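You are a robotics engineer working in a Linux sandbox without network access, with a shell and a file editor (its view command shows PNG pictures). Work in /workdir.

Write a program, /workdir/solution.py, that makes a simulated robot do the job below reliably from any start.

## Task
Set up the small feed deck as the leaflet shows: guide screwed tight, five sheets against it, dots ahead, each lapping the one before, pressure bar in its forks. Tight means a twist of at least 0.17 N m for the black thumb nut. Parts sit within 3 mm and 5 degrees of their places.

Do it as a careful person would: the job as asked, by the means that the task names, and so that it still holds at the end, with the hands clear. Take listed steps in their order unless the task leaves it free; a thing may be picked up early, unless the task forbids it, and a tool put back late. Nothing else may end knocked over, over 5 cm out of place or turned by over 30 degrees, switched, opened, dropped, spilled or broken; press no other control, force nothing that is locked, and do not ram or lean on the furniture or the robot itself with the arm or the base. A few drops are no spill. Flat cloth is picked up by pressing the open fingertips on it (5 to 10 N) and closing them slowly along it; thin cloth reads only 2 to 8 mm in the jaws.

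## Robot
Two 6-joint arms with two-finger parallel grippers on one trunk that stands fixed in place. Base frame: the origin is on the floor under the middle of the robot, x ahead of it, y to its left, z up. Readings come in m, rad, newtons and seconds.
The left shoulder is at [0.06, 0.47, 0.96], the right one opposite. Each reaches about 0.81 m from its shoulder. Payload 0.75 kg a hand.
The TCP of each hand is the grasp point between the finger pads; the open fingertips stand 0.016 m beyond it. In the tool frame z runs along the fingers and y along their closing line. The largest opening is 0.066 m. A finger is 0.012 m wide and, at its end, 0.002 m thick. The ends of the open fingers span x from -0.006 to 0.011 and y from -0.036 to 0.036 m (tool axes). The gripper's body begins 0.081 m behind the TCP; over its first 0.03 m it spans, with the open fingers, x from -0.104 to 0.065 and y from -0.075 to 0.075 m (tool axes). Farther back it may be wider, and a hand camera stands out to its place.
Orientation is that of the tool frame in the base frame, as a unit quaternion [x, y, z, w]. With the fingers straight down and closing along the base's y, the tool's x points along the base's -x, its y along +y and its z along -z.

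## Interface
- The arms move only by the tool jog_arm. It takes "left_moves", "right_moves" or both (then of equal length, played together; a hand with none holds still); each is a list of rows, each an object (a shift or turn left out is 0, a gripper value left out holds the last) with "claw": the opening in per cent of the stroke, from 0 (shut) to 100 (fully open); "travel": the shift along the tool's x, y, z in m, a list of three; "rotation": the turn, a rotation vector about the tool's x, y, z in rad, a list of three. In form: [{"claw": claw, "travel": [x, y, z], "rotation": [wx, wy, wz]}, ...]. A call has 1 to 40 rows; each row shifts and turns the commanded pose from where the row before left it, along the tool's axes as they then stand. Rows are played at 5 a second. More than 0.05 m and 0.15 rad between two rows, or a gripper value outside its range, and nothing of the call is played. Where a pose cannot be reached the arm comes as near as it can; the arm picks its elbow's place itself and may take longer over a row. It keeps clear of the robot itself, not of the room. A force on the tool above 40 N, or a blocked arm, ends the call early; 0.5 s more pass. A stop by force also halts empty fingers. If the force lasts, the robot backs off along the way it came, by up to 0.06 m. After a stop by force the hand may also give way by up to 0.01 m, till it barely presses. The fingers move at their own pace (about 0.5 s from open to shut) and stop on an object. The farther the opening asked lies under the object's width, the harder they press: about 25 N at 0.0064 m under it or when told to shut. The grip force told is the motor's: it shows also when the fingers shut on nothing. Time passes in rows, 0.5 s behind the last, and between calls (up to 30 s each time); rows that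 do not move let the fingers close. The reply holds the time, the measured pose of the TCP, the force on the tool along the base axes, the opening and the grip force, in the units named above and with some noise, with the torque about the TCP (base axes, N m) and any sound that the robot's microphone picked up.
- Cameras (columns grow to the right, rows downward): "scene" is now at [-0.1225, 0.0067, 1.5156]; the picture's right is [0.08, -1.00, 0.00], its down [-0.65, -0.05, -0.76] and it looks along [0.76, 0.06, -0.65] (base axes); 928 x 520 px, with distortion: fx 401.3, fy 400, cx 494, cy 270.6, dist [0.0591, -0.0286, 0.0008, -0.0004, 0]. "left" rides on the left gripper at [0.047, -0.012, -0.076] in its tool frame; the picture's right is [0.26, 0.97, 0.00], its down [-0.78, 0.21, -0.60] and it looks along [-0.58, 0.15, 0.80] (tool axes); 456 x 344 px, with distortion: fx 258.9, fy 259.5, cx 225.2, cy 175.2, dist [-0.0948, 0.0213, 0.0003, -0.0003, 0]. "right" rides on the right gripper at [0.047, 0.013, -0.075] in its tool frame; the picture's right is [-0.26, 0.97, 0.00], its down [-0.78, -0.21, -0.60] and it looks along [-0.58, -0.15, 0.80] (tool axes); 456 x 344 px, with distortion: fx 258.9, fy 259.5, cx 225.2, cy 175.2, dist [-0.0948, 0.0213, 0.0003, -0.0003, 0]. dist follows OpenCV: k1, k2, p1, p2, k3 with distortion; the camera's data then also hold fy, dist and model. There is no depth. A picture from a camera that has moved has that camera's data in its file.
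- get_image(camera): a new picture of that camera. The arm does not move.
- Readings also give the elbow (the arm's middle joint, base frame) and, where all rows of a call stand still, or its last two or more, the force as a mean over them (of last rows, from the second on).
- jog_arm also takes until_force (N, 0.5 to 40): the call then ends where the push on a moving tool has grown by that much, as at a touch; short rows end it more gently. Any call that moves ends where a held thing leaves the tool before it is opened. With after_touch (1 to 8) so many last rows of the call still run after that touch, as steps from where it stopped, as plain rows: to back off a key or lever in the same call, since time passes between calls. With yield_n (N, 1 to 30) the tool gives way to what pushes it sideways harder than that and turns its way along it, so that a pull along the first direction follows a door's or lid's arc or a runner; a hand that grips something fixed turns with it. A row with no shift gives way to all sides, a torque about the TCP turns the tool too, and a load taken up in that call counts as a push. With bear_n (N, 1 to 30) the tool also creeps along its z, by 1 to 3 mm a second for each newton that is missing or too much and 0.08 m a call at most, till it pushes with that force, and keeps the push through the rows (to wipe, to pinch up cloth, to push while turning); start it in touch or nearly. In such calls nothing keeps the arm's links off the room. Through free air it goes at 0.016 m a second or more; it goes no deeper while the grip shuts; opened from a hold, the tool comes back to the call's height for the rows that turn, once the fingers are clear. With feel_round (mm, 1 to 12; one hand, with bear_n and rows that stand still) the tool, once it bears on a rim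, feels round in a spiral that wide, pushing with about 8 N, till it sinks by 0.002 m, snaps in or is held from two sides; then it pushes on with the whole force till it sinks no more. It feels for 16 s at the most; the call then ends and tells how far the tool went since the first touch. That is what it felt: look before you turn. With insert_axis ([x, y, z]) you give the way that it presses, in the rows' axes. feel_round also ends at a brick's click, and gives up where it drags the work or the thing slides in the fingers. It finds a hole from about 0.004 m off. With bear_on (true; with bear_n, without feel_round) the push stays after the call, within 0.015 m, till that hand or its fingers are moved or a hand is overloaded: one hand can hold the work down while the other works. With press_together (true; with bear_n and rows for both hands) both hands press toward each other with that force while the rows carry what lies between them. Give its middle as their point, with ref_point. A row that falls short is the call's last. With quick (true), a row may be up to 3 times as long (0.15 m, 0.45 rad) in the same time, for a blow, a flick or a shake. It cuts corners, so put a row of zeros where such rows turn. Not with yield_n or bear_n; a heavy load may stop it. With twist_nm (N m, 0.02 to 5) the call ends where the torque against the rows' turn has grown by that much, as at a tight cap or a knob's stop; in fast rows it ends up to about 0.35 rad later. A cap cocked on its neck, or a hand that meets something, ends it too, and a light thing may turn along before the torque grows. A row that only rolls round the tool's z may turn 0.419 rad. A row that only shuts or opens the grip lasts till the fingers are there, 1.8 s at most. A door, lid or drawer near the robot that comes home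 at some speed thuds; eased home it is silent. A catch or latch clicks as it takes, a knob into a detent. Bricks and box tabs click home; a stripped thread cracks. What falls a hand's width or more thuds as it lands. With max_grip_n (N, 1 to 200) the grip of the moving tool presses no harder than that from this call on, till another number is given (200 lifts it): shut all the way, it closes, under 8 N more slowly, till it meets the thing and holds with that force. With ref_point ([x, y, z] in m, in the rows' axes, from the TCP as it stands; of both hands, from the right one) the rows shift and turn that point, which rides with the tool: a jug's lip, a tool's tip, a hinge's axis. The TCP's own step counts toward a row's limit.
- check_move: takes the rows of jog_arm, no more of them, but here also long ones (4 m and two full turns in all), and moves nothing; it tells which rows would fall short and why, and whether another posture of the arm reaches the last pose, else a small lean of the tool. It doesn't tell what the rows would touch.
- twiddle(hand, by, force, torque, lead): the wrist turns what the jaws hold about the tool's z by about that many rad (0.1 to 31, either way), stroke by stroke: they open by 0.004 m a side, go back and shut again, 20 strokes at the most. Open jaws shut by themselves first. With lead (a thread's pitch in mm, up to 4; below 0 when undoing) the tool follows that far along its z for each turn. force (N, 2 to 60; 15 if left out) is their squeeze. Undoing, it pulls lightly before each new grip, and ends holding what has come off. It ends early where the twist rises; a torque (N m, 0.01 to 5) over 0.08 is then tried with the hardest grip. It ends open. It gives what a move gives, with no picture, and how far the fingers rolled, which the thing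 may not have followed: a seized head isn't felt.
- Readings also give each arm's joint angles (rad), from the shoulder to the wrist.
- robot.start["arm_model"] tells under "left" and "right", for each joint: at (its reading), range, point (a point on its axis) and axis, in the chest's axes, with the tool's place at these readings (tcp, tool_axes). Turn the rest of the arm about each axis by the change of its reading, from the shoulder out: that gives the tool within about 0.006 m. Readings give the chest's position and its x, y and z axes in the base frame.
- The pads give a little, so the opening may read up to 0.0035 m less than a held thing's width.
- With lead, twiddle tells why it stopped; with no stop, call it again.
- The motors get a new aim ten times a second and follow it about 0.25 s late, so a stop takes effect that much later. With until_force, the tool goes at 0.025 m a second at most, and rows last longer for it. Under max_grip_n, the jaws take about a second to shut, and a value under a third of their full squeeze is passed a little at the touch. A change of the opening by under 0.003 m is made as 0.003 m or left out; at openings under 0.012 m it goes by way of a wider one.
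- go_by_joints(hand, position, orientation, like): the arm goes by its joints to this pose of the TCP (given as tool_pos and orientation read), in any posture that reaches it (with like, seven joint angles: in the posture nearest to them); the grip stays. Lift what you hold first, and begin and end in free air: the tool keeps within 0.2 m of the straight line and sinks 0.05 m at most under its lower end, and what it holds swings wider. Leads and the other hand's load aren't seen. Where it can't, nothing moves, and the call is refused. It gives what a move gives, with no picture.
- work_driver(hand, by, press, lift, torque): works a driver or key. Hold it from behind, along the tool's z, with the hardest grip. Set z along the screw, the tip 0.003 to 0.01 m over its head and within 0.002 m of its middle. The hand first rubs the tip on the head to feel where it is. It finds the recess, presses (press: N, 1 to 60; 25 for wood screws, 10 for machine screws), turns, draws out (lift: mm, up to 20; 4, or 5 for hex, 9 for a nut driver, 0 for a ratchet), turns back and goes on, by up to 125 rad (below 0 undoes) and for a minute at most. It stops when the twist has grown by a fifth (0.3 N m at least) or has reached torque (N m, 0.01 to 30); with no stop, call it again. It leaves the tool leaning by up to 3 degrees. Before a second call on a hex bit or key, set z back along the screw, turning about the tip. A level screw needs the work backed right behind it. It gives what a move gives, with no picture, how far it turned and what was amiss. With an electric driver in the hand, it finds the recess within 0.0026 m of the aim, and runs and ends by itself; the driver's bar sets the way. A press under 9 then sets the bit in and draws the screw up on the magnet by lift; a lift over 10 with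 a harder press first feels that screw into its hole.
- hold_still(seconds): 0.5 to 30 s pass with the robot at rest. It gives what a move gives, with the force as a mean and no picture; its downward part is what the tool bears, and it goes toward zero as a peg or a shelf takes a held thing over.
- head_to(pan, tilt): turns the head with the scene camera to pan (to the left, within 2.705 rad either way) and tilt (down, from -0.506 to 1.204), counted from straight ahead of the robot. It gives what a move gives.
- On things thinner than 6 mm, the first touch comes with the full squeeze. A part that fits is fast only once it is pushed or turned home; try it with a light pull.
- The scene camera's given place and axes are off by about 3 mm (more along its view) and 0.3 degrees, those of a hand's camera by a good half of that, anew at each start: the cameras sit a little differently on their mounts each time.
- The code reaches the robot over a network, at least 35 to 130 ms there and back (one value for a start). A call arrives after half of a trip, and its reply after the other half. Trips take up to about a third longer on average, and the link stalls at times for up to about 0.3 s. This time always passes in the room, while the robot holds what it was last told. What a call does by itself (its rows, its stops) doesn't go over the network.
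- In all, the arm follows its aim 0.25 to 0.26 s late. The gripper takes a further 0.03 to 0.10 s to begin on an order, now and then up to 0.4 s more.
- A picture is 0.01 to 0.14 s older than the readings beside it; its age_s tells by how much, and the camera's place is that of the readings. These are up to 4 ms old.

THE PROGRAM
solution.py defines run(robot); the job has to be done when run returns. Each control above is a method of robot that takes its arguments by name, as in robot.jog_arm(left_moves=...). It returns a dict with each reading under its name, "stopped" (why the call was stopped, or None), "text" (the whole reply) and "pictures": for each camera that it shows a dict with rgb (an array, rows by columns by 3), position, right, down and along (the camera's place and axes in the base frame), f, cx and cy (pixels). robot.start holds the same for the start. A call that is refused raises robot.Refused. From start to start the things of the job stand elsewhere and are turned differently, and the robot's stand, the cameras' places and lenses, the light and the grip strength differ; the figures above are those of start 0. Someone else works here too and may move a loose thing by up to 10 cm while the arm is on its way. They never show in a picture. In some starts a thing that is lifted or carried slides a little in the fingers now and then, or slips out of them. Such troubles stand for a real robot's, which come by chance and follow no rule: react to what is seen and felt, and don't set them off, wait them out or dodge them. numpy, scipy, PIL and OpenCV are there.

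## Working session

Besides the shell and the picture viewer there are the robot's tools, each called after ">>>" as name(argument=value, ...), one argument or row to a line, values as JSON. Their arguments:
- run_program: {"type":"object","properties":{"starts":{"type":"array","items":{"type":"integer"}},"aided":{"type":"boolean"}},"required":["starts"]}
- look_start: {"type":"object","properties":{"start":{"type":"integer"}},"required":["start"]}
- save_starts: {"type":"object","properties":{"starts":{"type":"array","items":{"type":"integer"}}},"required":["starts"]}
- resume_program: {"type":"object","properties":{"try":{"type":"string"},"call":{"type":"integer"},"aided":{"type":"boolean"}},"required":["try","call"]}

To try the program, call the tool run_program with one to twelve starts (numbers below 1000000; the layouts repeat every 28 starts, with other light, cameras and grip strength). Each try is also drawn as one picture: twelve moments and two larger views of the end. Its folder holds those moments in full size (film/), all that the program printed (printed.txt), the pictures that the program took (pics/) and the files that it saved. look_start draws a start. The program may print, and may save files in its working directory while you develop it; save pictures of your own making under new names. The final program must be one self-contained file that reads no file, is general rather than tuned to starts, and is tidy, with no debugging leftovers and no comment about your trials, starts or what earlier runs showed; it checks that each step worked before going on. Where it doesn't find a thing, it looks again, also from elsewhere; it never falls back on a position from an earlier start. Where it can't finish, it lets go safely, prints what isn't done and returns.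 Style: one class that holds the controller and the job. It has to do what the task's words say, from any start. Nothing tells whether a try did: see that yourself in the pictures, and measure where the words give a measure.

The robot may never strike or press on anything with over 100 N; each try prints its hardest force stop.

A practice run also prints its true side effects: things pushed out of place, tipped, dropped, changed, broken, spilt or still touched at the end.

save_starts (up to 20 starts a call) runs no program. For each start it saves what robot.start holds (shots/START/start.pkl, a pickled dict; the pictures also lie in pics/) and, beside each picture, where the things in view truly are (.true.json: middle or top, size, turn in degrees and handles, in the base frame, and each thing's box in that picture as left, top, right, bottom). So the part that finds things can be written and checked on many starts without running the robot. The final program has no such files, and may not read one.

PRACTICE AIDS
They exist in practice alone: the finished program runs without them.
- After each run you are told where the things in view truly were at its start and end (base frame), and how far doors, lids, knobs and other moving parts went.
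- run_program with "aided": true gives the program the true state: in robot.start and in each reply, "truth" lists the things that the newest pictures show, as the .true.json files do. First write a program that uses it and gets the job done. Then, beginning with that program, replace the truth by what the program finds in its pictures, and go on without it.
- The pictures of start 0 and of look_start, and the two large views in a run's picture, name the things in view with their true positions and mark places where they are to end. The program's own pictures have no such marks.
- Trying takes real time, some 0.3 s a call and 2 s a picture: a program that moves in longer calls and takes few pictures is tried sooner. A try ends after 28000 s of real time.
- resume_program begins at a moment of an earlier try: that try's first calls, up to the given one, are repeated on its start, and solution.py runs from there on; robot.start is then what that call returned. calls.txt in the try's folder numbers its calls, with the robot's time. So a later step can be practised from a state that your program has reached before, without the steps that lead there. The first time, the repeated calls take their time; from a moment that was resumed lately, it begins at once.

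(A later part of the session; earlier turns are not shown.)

```bash
cd /workdir && ls && wc -l *.py
```

```text
a1.py
a2.py
arm.py
base.py
build.sh
core.py
dbg.py
devlib.py
e1.py
e10.py
e11.py
e12.py
e13.py
e14.py
e15.py
e16.py
e2.py
e3.py
e4.py
e5.py
e6.py
e7.py
e8.py
e9.py
job1.py
job2.py
job3.py
kinds.py
lg.py
main.py
old
pics
runs
shapes.py
shots
show.py
solution.py
start0
truth.py
v
vision.py
zoom.py
    15 a1.py
    18 a2.py
   142 arm.py
    60 base.py
   396 core.py
    26 dbg.py
   121 devlib.py
    13 e1.py
    17 e10.py
    25 e11.py
    24 e12.py
    43 e13.py
    32 e14.py
    34 e15.py
    38 e16.py
    24 e2.py
    24 e3.py
    33 e4.py
    31 e5.py
    36 e6.py
    36 e7.py
    33 e8.py
    38 e9.py
   300 job1.py
   197 job2.py
   211 job3.py
    56 kinds.py
    20 lg.py
     4 main.py
    62 shapes.py
    17 show.py
  1368 solution.py
    14 truth.py
  1364 vision.py
    12 zoom.py
  4884 total
```

```bash
cd /workdir && cat core.py shapes.py
```

```text
from types import SimpleNamespace

import cv2
import numpy as np
from scipy.spatial.transform import Rotation

MM = 0.001
UP = np.array([0.0, 0.0, 1.0])


# ---------------------------------------------------------------- poses (4 x 4 matrices)

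def turn(vector):
    return Rotation.from_rotvec(vector).as_matrix()


def turn_of(matrix):
    return Rotation.from_matrix(matrix[:3, :3]).as_rotvec()


def about(axis, angle):
    c, s = np.cos(angle), np.sin(angle)
    return np.array({'x': [[1, 0, 0], [0, c, -s], [0, s, c]], 'y': [[c, 0, s], [0, 1, 0], [-s, 0, c]],
                     'z': [[c, -s, 0], [s, c, 0], [0, 0, 1]]}[axis], float)


def frame(position=(0, 0, 0), axes=np.eye(3)):
    pose = np.eye(4)
    pose[:3, :3], pose[:3, 3] = axes, position
    return pose


def inverse(pose):
    return frame(-pose[:3, :3].T @ pose[:3, 3], pose[:3, :3].T)


def carry(pose, points):
    return np.asarray(points) @ pose[:3, :3].T + pose[:3, 3]


def nudged(pose, step, pivot):
    """The pose shifted by step[:3] and turned by step[3:] about a point, all in the outer axes."""
    axes = turn(step[3:])
    return frame(pivot + step[:3] - axes @ pivot, axes) @ pose


def moves_about(pivot, shifts, turns):
    moves = np.tile(np.eye(4), (len(shifts), 1, 1))
    moves[:, :3, :3] = turn(turns)
    moves[:, :3, 3] = pivot + shifts - moves[:, :3, :3] @ pivot
    return moves


def gap(pose, target):
    """Shift and turn, in the outer axes, that take a pose to a target."""
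    return np.r_[target[:3, 3] - pose[:3, 3], turn_of(target[:3, :3] @ pose[:3, :3].T)]


def yaw_of(pose):
    return np.arctan2(pose[1, 0], pose[0, 0])


def unit(vectors):
    return vectors / np.maximum(np.linalg.norm(vectors, axis=-1, keepdims=True), 1e-12)


# ---------------------------------------------------------------- shapes and their edges

def box(x, y, z, stuff):
    low, high = np.sort(np.array([x, y, z], float)).T * MM
    return SimpleNamespace(low=low, high=high, axis=None, stuff=stuff)


def rod(axis, middle, radius, span, stuff):
    """A cylinder along one of the axes; middle holds its other two coordinates."""
    limits = [(m - radius, m + radius) for m in middle]
    limits.insert(axis, span)
    solid = box(*limits, stuff)
    solid.axis = axis
    return solid


def edges_of(solid, eye, spacing):
    """Points along the edges and the outline of a solid, with their directions."""
    points, tangents = [], []
    size, middle = solid.high - solid.low, (solid.high + solid.low) / 2

    def line(start, axis):
        count = int(size[axis] / spacing + 0.37) + 1
        along = np.eye(3)[axis]
        points.append(start + np.outer(((np.arange(count) + 0.5) / count - 0.5) * size[axis], along))
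        tangents.append(np.tile(along, (count, 1)))

    if solid.axis is None:
        for axis in range(3):
            for signs in ((1, 1), (1, -1), (-1, 1), (-1, -1)):
                line(middle + np.insert(signs, axis, 0) * size / 2, axis)
    else:
        u, v, w = np.roll(np.eye(3), -solid.axis - 1, 0)
        radius = size @ u / 2
        count = int(9 * radius / spacing + 0.37) + 8
        angles = np.arange(count)[:, None] * 2 * np.pi / count
        for side in (-0.5, 0.5):
            points.append(middle + side * size * w + radius * (np.cos(angles) * u + np.sin(angles) * v))
            tangents.append(np.cos(angles) * v - np.sin(angles) * u)
        a, b = (eye - middle) @ u, (eye - middle) @ v
        for side in (-1, 1):
            angle = np.arctan2(b, a) + side * np.arccos(min(1.0, radius / max(np.hypot(a, b), 1e-9)))
            line(middle + radius * (np.cos(angle) * u + np.sin(angle) * v), solid.axis)
    return np.vstack(points), np.vstack(tangents)


def cast(bodies, eye, rays):
    """For each ray the nearest hit: distance, number of the solid, and how much its face looks up."""
    nearest = np.full(len(rays), np.inf)
    which, rise = np.full(len(rays), -1), np.zeros(len(rays))
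    number = 0
    for solids, pose in bodies:
        origin, local = carry(inverse(pose), eye), rays @ pose[:3, :3]
        local = np.where(np.abs(local) < 1e-9, 1e-9, local)
        for solid in solids:
            first, second = (solid.low - origin) / local, (solid.high - origin) / local
            enter, leave = np.minimum(first, second), np.maximum(first, second)
            hit = np.flatnonzero((enter.max(1) < np.minimum(leave.min(1), nearest)) & (leave.min(1) > 0))
            enter, leave, ray = enter[hit], leave[hit], local[hit]
            if solid.axis is None:
                near, far = enter.max(1), leave.min(1)
                normal = -np.sign(ray) * (enter == near[:, None])
            else:
                across = 1 - np.eye(3)[solid.axis]
                offset, flat = (origin - (solid.low + solid.high) / 2) * across, ray * across
                radius = ((solid.high - solid.low) * across).max() / 2
                a, b = (flat ** 2).sum(1), flat @ offset
                root = np.sqrt(np.maximum(b * b - a * (offset @ offset - radius ** 2), 0))
                mantle = (-b - root) / a
                near, far = np.maximum(mantle, enter[:, solid.axis]), np.minimum((root - b) / a, leave[:, solid.axis])
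                normal = np.where((near == mantle)[:, None], (offset + near[:, None] * flat) / radius,
                                  -np.sign(ray) * (1 - across))
            real = (near < far) & (near < nearest[hit]) & (near > 0)
            hit = hit[real]
            nearest[hit], which[hit], rise[hit] = near[real], number, normal[real] @ pose[2, :3]
            number += 1
    return nearest, which, rise


def distances(bodies, points):
    """How far each point lies outside the nearest of the bodies; below 0 inside."""
    nearest = np.full(len(points), np.inf)
    for solids, pose in bodies:
        low, high = np.array([s.low for s in solids]), np.array([s.high for s in solids])
        offsets = np.abs(carry(inverse(pose), points)[:, None] - (low + high) / 2)
        across = np.array([np.zeros(3) if s.axis is None else 1 - np.eye(3)[s.axis] for s in solids])
        beyond = np.where(across > 0, np.linalg.norm(offsets * across, axis=-1, keepdims=True), offsets) - (high - low) / 2
        outside = np.sqrt((np.maximum(beyond, 0) ** 2 * (1 - across / 2)).sum(-1))
        nearest = np.minimum(nearest, (outside + np.minimum(beyond.max(-1), 0)).min(1))
    return nearest


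# ---------------------------------------------------------------- pictures

# Two convex pieces that cover a finger: x, distance outward from the pad, z (tool axes, mm).
FINGER = ([(7, 0, 17), (-5, 0, 17), (7, 2, 17), (-5, 2, 17), (27, 0, -47), (25, 19, -45), (-17, 0, -66), (-17, 20, -66)],
          [(25, 2, -43), (25, 27, -43), (30, 2, -50), (30, 27, -50), (24, 2, -62), (24, 27, -62), (-15, 2, -66),
           (-15, 27, -66)])


def make_view(picture, pose=None):
    """A picture with its lens and the camera's pose (x to the right, y down, z ahead)."""
    if pose is None:
        axes = np.array([picture['right'], picture['down'], picture['along']]).T
        pose = frame(picture['position'], Rotation.from_matrix(axes).as_matrix())
    rgb = np.asarray(picture['rgb'], np.float32)
    return SimpleNamespace(rgb=rgb, smooth=cv2.GaussianBlur(rgb, (0, 0), 0.6), pose=pose, hidden=[],
                           focal=np.array([picture['f'], picture.get('fy', picture['f'])]),
                           centre=np.array([picture['cx'], picture['cy']]),
                           dist=np.asarray(picture.get('dist', np.zeros(5)), float))


def hide_fingers(view, mount, opening):
    """Marks the part of a hand camera's picture that the fingers take up."""
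    for piece in FINGER:
        for side in (-1, 1):
            corners = np.array(piece) * MM
            corners[:, 1] = side * (corners[:, 1] + opening / 2)
            local = carry(inverse(mount), corners)
            hull = cv2.convexHull(np.float32(local[:, :2] / np.maximum(local[:, 2:], 0.003)))[:, 0]
            sides = unit(np.roll(hull, -1, 0) - hull)
            outward = np.c_[sides[:, 1], -sides[:, 0]]
            view.hidden.append((outward, (outward * hull).sum(1)))


def lens(view, flat):
    """Pixels of points on the camera's plane z = 1."""
    k1, k2, p1, p2, k3 = view.dist
    x, y = flat[..., 0], flat[..., 1]
    r2 = np.minimum(x * x + y * y, 3.0)
    gain = 1 + r2 * (k1 + r2 * (k2 + r2 * k3))
    bent = np.stack([x * gain + 2 * p1 * x * y + p2 * (r2 + 2 * x * x),
                     y * gain + p1 * (r2 + 2 * y * y) + 2 * p2 * x * y], -1)
    return bent * view.focal + view.centre


def flatten(view, points):
    local = carry(inverse(view.pose), points)
    return local[..., :2] / np.maximum(local[..., 2:], 1e-4)


def project(view, points):
    return lens(view, flatten(view, points))


def in_sight(view, points, margin=4):
    """Which points lie in the picture and beside the fingers; all in front, where hidden is None."""
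    flat = flatten(view, points)
    if view.hidden is None:
        return (flat ** 2).sum(-1) < 2.6
    pixels = lens(view, flat)
    seen = (np.all((pixels > margin) & (pixels < np.array(view.rgb.shape[1::-1]) - 1 - margin), -1)
            & ((flat ** 2).sum(-1) < 2.6))
    for outward, limits in view.hidden:
        seen &= (flat @ outward.T - limits).max(-1) > (margin + 2) / view.focal[0]
    return seen


def covered(view):
    """The pixels that the fingers take up."""
    rows, columns = view.rgb.shape[:2]
    bent = (np.stack(np.meshgrid(np.arange(0, columns, 4), np.arange(0, rows, 4)), -1) + 1.5 - view.centre) / view.focal
    flat = bent / (1 + view.dist[0] * (bent ** 2).sum(-1, keepdims=True))
    mask = np.zeros(flat.shape[:2], bool)
    for outward, limits in view.hidden:
        mask |= (flat @ outward.T - limits).max(-1) < 4 / view.focal[0]
    return cv2.resize(np.uint8(mask), (columns, rows), interpolation=cv2.INTER_NEAREST) > 0


def sample(image, pixels):
    spots = np.float32(pixels).reshape(len(pixels), -1, 2)
    values = cv2.remap(image, spots[..., 0], spots[..., 1], cv2.INTER_LINEAR, borderMode=cv2.BORDER_REPLICATE)
    return values.reshape(pixels.shape[:-1] + image.shape[2:])


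def expected_edges(view, fitted, others, spacing):
    """The edges of some bodies that should show in a view, with the colours on their two sides."""
    eye, bodies = view.pose[:3, 3], fitted + others
    parts, number = [], 0
    for solids, pose in fitted:
        local_eye = carry(inverse(pose), eye)
        for solid in solids:
            points, tangents = edges_of(solid, local_eye, spacing)
            parts.append((carry(pose, points), tangents @ pose[:3, :3].T, np.full(len(points), number),
                          np.arange(len(points))))
            number += 1
    points, tangents, owner, index = (np.concatenate(column) for column in zip(*parts))
    keep = in_sight(view, points)
    points, tangents, owner, index = points[keep], tangents[keep], owner[keep], index[keep]
    rays, distance = unit(points - eye), np.linalg.norm(points - eye, axis=1)
    across = unit(np.cross(tangents, rays))
    depth, which, rise = (a.reshape(2, -1) for a in cast(
        bodies, eye, np.vstack([rays + across * 0.9 / view.focal[0], rays - across * 0.9 / view.focal[0]])))
    palette = np.array([COLOURS[s.stuff] for solids, _ in bodies for s in solids] + [COLOURS['any']], float)
    colours = palette[which] * (0.62 + 0.38 * np.clip(rise, 0, 1))[..., None]
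    slack = 8 * distance / view.focal[0]
    keep = (np.any((which == owner) & (np.abs(depth - distance) < slack), 0) & np.all(depth > distance - slack, 0)
            & (np.linalg.norm(np.log(colours[0] / colours[1]), axis=1) > 0.4)
            & (np.linalg.norm(np.cross(tangents, rays), axis=1) > 0.25))
    points, tangents, across = points[keep], tangents[keep], across[keep]
    pixels = project(view, points)
    along = unit(project(view, points + 1e-4 * tangents) - pixels)
    normals = np.c_[-along[:, 1], along[:, 0]]
    normals *= np.sign(((project(view, points + 1e-4 * across) - pixels) * normals).sum(1))[:, None]
    return SimpleNamespace(points=points, pixels=pixels, normals=normals, outer=colours[0][keep],
                           inner=colours[1][keep], across=across, owner=owner[keep], index=index[keep])


def likeness(ratio, wanted):
    """How well a step in log colour fits the expected one, from 0 to 1."""
    size, wanted_size = np.linalg.norm(ratio, axis=-1), np.linalg.norm(wanted, axis=-1)
    cosine = (ratio * wanted).sum(-1) / np.maximum(size * wanted_size, 1e-6)
    share = size / wanted_size
    return np.clip((cosine - 0.6) / 0.3, 0, 1) * np.clip(np.minimum(2.2 * share - 0.2, 4.5 - share), 0, 1)


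def find_edges(view, edges, reach):
    """How far along its normal each expected edge lies in the picture, and how sure that is."""
    steps = np.arange(-reach - 2, reach + 2.1, 0.5)
    along = np.c_[-edges.normals[:, 1], edges.normals[:, 0]]
    lines = edges.pixels[:, None] + steps[:, None] * edges.normals[:, None]
    profile = sum(sample(view.smooth, lines + side * along[:, None]) for side in (-0.8, 0, 0.8)) / 3
    wanted = np.log((edges.outer + 8) / (edges.inner + 8))[:, None]
    fit = likeness(np.log((profile[:, 6:] + 8) / (profile[:, :-6] + 8)), wanted)[:, 1:-1]
    slope = np.einsum('nkc,nc->nk', profile[:, 4:-2] - profile[:, 2:-4], unit(edges.outer - edges.inner))
    before, here, after = slope[:, :-2], slope[:, 1:-1], slope[:, 2:]
    steps = steps[4:-4]
    score = fit * ((here >= before) & (here > after) & (here > 1.5))
    strength = here * score
    score = score * np.sqrt(np.maximum(strength, 0) / np.maximum(strength.max(1, keepdims=True), 1e-6))
    best = np.argmax(score * (1 - 0.5 * (steps / reach) ** 2), 1)
    pick = np.arange(len(best)), best
    shift = 0.25 * (before[pick] - after[pick]) / np.minimum(before[pick] - 2 * here[pick] + after[pick], -1e-6)
    return steps[best] + np.clip(shift, -0.25, 0.25), score[pick]


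def edge_slopes(view, edges, pivot):
    """How each edge moves along its normal when its body is shifted, or turned about a point."""
    pull = np.stack([((project(view, edges.points + 1e-5 * axis) - edges.pixels) * edges.normals).sum(1) / 1e-5
                     for axis in np.eye(3)], 1)
    return np.c_[pull, np.cross(edges.points - pivot, pull)]


def edge_votes(view, edges, moves, width):
    """For each of many moves (4 x 4) of the expected edges, how well the picture agrees, from 0 to 1."""
    few = np.linspace(0, len(edges.points) - 1, min(200, len(edges.points))).astype(int)
    image = np.log(cv2.GaussianBlur(view.rgb, (0, 0), 0.45 * width) + 8)
    wanted = 0.8 * np.log((edges.outer[few] + 8) / (edges.inner[few] + 8))
    span = edges.across[few] * np.linalg.norm(edges.points[few] - view.pose[:3, 3], axis=1)[:, None] * width / view.focal[0]
    points = np.float32(np.vstack([edges.points[few] + span, edges.points[few] - span]))
    rows, columns = view.rgb.shape[:2]
    free = np.float32(~covered(view))
    votes = []
    for chunk in np.array_split(np.float32(inverse(view.pose) @ moves), 1 + len(moves) // 1000):
        local = points @ chunk[:, :3, :3].transpose(0, 2, 1) + chunk[:, None, :3, 3]
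        pixels = lens(view, local[..., :2] / np.maximum(local[..., 2:], 0.01))
        outer, inner = np.split(sample(image, pixels), 2, 1)
        seen = sample(free, pixels) * np.all((pixels > 0) & (pixels < (columns - 1, rows - 1)), -1)
        seen = np.minimum(*np.split(seen, 2, 1))
        agreement = np.clip(1 - np.linalg.norm(outer - inner - wanted, axis=-1) / np.linalg.norm(wanted, axis=1), 0, 1)
        votes.append((agreement * seen).sum(1) / np.maximum(seen.sum(1), 0.7 * len(few)))
    return np.concatenate(votes)


def fit_edges(view, fitted, others, pivot, spread, reaches=(6, 4, 2.5, 2), spacing=3 * MM, step=None, along=False):
    """The shift and turn about a point that lay the edges of some bodies onto those in the picture.

    spread is the covariance of that step before the picture is taken into account. With along,
    the other bodies move too, as when it is the camera whose pose is in doubt.
    """
    step = np.zeros(6) if step is None else step.copy()
    stiffness = np.linalg.inv(spread)
    result = SimpleNamespace(step=step, spread=spread, share=0.0, count=0, rms=9.0)
    for reach in reaches:
        moved, rest = ([(solids, nudged(pose, step, pivot)) for solids, pose in group] for group in (fitted, others))
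        edges = expected_edges(view, moved, rest if along else others, spacing)
        if len(edges.points) < 8:
            return result
        offsets, sureness = find_edges(view, edges, reach)
        slopes = edge_slopes(view, edges, pivot + step[:3])
        change = np.zeros(6)
        for scale in reach * np.array([1.2, 0.9, 0.7, 0.6, 0.5]):
            misses = offsets - slopes @ change
            weights = sureness / (1 + (misses / (0.6 * scale)) ** 2) ** 2
            weights = weights / (0.5 ** 2 * max(1.0, weights.sum() / 40))
            firmness = slopes.T @ (slopes * weights[:, None]) + stiffness
            change = np.linalg.solve(firmness, slopes.T @ (weights * offsets) - stiffness @ step)
        step = np.r_[step[:3] + change[:3], turn_of(turn(change[3:]) @ turn(step[3:]))]
    misses = offsets - slopes @ change
    good = (sureness > 0.25) & (np.abs(misses) < 1.2)
    return SimpleNamespace(step=step, spread=np.linalg.inv(firmness), share=good.mean(), count=int(good.sum()),
                           rms=np.sqrt(np.mean(misses[good] ** 2)) if good.any() else 9.0,
                           edges=edges, misses=misses, good=good, offsets=offsets)


def search_aim(view, fitted, others, angle):
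    """The turn about the camera, up to this angle, that lays some bodies roughly onto the picture."""
    edges = expected_edges(view, fitted, others, 6 * MM)
    if len(edges.points) < 8:
        return np.zeros(3)
    sweeps = [np.arange(-int(angle / pace), int(angle / pace) + 1) * pace for pace in (0.012, 0.012, 0.03)]
    turns = np.stack(np.meshgrid(*sweeps), -1).reshape(-1, 3) @ view.pose[:3, :3].T
    turns = turns[np.linalg.norm(turns, axis=1) < 1.15 * angle]
    votes = edge_votes(view, edges, moves_about(view.pose[:3, 3], np.zeros_like(turns), turns), 3.0)
    return turns[np.argmax(votes * (1 - 0.1 * (turns ** 2).sum(1) / angle ** 2))]


def search_level(view, solids, pose, ground, span, yaws, width, count=1, taken=()):
    """The likeliest poses of a thing that may have been shifted level by up to span, and turned.

    Its middle lies on none of the bodies in taken.
    """
    origin = pose[:3, 3]
    pace = 1.1 * width * np.linalg.norm(origin - view.pose[:3, 3]) / view.focal[0]
    sweeps = [np.arange(-int(extent / pace), int(extent / pace) + 1) * pace for extent in span]
    shifts = np.stack(np.meshgrid(*sweeps, [0.0]), -1).reshape(-1, 3)
    shifts = shifts[(distances(taken, origin + shifts) > 6 * MM) & (np.abs(flatten(view, origin + shifts)) < 1.3).all(1)]
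    bare = SimpleNamespace(**{**vars(view), 'hidden': None})
    found = []
    for yaw in yaws if len(shifts) else ():
        turned = nudged(pose, np.r_[0, 0, 0, 0, 0, yaw], origin)
        edges = expected_edges(bare, [(solids, turned)], ground, 4 * MM)
        if len(edges.points) >= 8:
            votes = edge_votes(view, edges, moves_about(origin, shifts, np.zeros_like(shifts)), width)
            found += [(votes[i], frame(shifts[i]) @ turned) for i in np.argsort(-votes)[:40 * count]]
    picked = []
    for vote, place in sorted(found, key=lambda pair: -pair[0]):
        if len(picked) < count and all(np.linalg.norm(place[:3, 3] - other[:3, 3]) > 0.022 for other in picked):
            picked.append(place)
    return picked


# ---------------------------------------------------------------- the parts (mm, in their own frames)

# Colours under neutral light; only their ratios count. 'any' makes no edges.
COLOURS = dict(bed=(215, 205, 200), belt=(58, 80, 50), blue=(22, 80, 160), stop=(66, 58, 56), mat=(108, 120, 102),
               steel=(70, 68, 66), red=(195, 60, 55), alu=(160, 155, 150), nut=(42, 40, 40), paper=(236, 225, 205),
               dot=(145, 35, 32), rubber=(75, 42, 32), brass=(170, 128, 50), black=(12, 12, 12), any=(np.nan,) * 3)

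# Deck: origin on the board under its middle, x along the feed, y to the left.
BED, BELT, STUD_TOP, FORK_TOP = 37.0, 41.1, 55.0, 75.0
STUDS = ((47.4, 90), (-77.6, 90))
TAILS = tuple(73.1 - 45 * i for i in range(5))
FORK_X = 107.3
DECK = ([box((-115, 141.5), (-117.5, 117.5), (22, BED), 'bed'),
         box((128.4, 138.4), (-115.6, 45.6), (BED, 48.7), 'stop'),
         box((-144.3, -138.7), (-130, 130), (3, 22.8), 'blue'),
         rod(1, (-124, BED - 11), 11, (-117.5, 117.5), 'any')]
        + [box((-122, 128.4), (y - 9.95, y + 9.95), (BED, BELT), 'belt') for y in (32, 0, -60, -92)]
        + [box((-138.7, 145.2), (side * 117.5, side * 130.2), (3, BED), 'blue') for side in (1, -1)]
        + [box((95.9, 118.6), (side * 112.5, side * 129.5), (BED, FORK_TOP), 'blue') for side in (1, -1)]
        + [rod(2, stud, 2.95, (BED, STUD_TOP), 'steel') for stud in STUDS]
        + [box((x - 0.8, x + 0.8), (-117.5, -110.5), (BED, BED + 0.05), 'red') for x in TAILS])
DECK_BLOCK = [box((-144.3, 145.2), (-130.2, 130.2), (0, BED), 'any')]
BOARD = [box((-175, 385), (-400, 400), (-6, 0), 'mat')]

# Guide: origin under its middle, the wall on its right.
WALL_Y, WALL_TOP, PLATE = -26.0, 21.0, 3.0
HOLES = ((45, 11.5), (-80, 11.5))
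GUIDE = ([box((-109.8, 109.8), (-24.5, 27.4), (0, PLATE), 'alu'), box((-109.8, 109.8), (-27.4, -24.5), (0, WALL_TOP), 'alu')]
         + [rod(2, hole, 3.5, (PLATE, PLATE + 0.05), 'belt') for hole in HOLES])

# Nut: origin in the middle of its underside.
NUT_HEIGHT = 14.0
NUT = [rod(2, (0, 0), 12.1, (0, NUT_HEIGHT), 'nut'), rod(2, (0, 0), 3.1, (NUT_HEIGHT, NUT_HEIGHT + 0.05), 'black')]

# Sheet: origin in the middle of its underside, x along it, the dots on its left.
SHEET_THICKNESS, SHEET_HALF_WIDTH = 2.6, 27.2
SHEET = ([box((-80.2, 80.2), (-SHEET_HALF_WIDTH, SHEET_HALF_WIDTH), (0, SHEET_THICKNESS), 'paper')]
         + [rod(2, (x, 17), 4.1, (SHEET_THICKNESS, SHEET_THICKNESS + 0.05), 'dot') for x in (-57, -19, 19, 57)])

# Bar: origin in the middle of its shaft, x along it toward the short end.
BAR = ([rod(0, (0, 0), 4, (-122, 122), 'steel')]
       + [rod(0, (0, 0), 21.5, (x - 5, x + 5), 'rubber') for x in (0, 60)]
       + [rod(0, (0, 0), 8, (x - 9, x + 9), 'brass') for x in (0, 60)])

# The room: about how high the board lies, and the plate that the arms stand on (base frame, m).
TABLE_HEIGHT = 0.74
PLATE_FRONT, PLATE_TOP = 0.185, 0.835
ARM_PLATE = [box((-300, 1000 * PLATE_FRONT), (-610, 610), (780, 1000 * PLATE_TOP), 'any')]

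# Leaflet: it leans back from this pose in the deck's frame.
LEAFLET = [box((0, 20), (-212, 212), (0, 330), 'any')], frame([0.182, 0, 0], about('y', 0.63))

# A hand as the other hand's camera sees it (tool axes); the fingers are added for their opening.
HAND = [box((-32, 32), (-62, 62), (-112, -62), 'any'), box((-30, 65), (-36, 36), (-210, -62), 'any'),
        box((-104, -30), (-22, 22), (-150, -81), 'any')]

# Where the parts belong on the deck (mm), how much thread a nut runs down, and twists for it (N m).
SHEET_Y, SHEET_STEP = -29.8, 45.0
THREAD, SNUG, TIGHT = 6.3, 0.13, 0.19
STAGING_COST = 4.0
```

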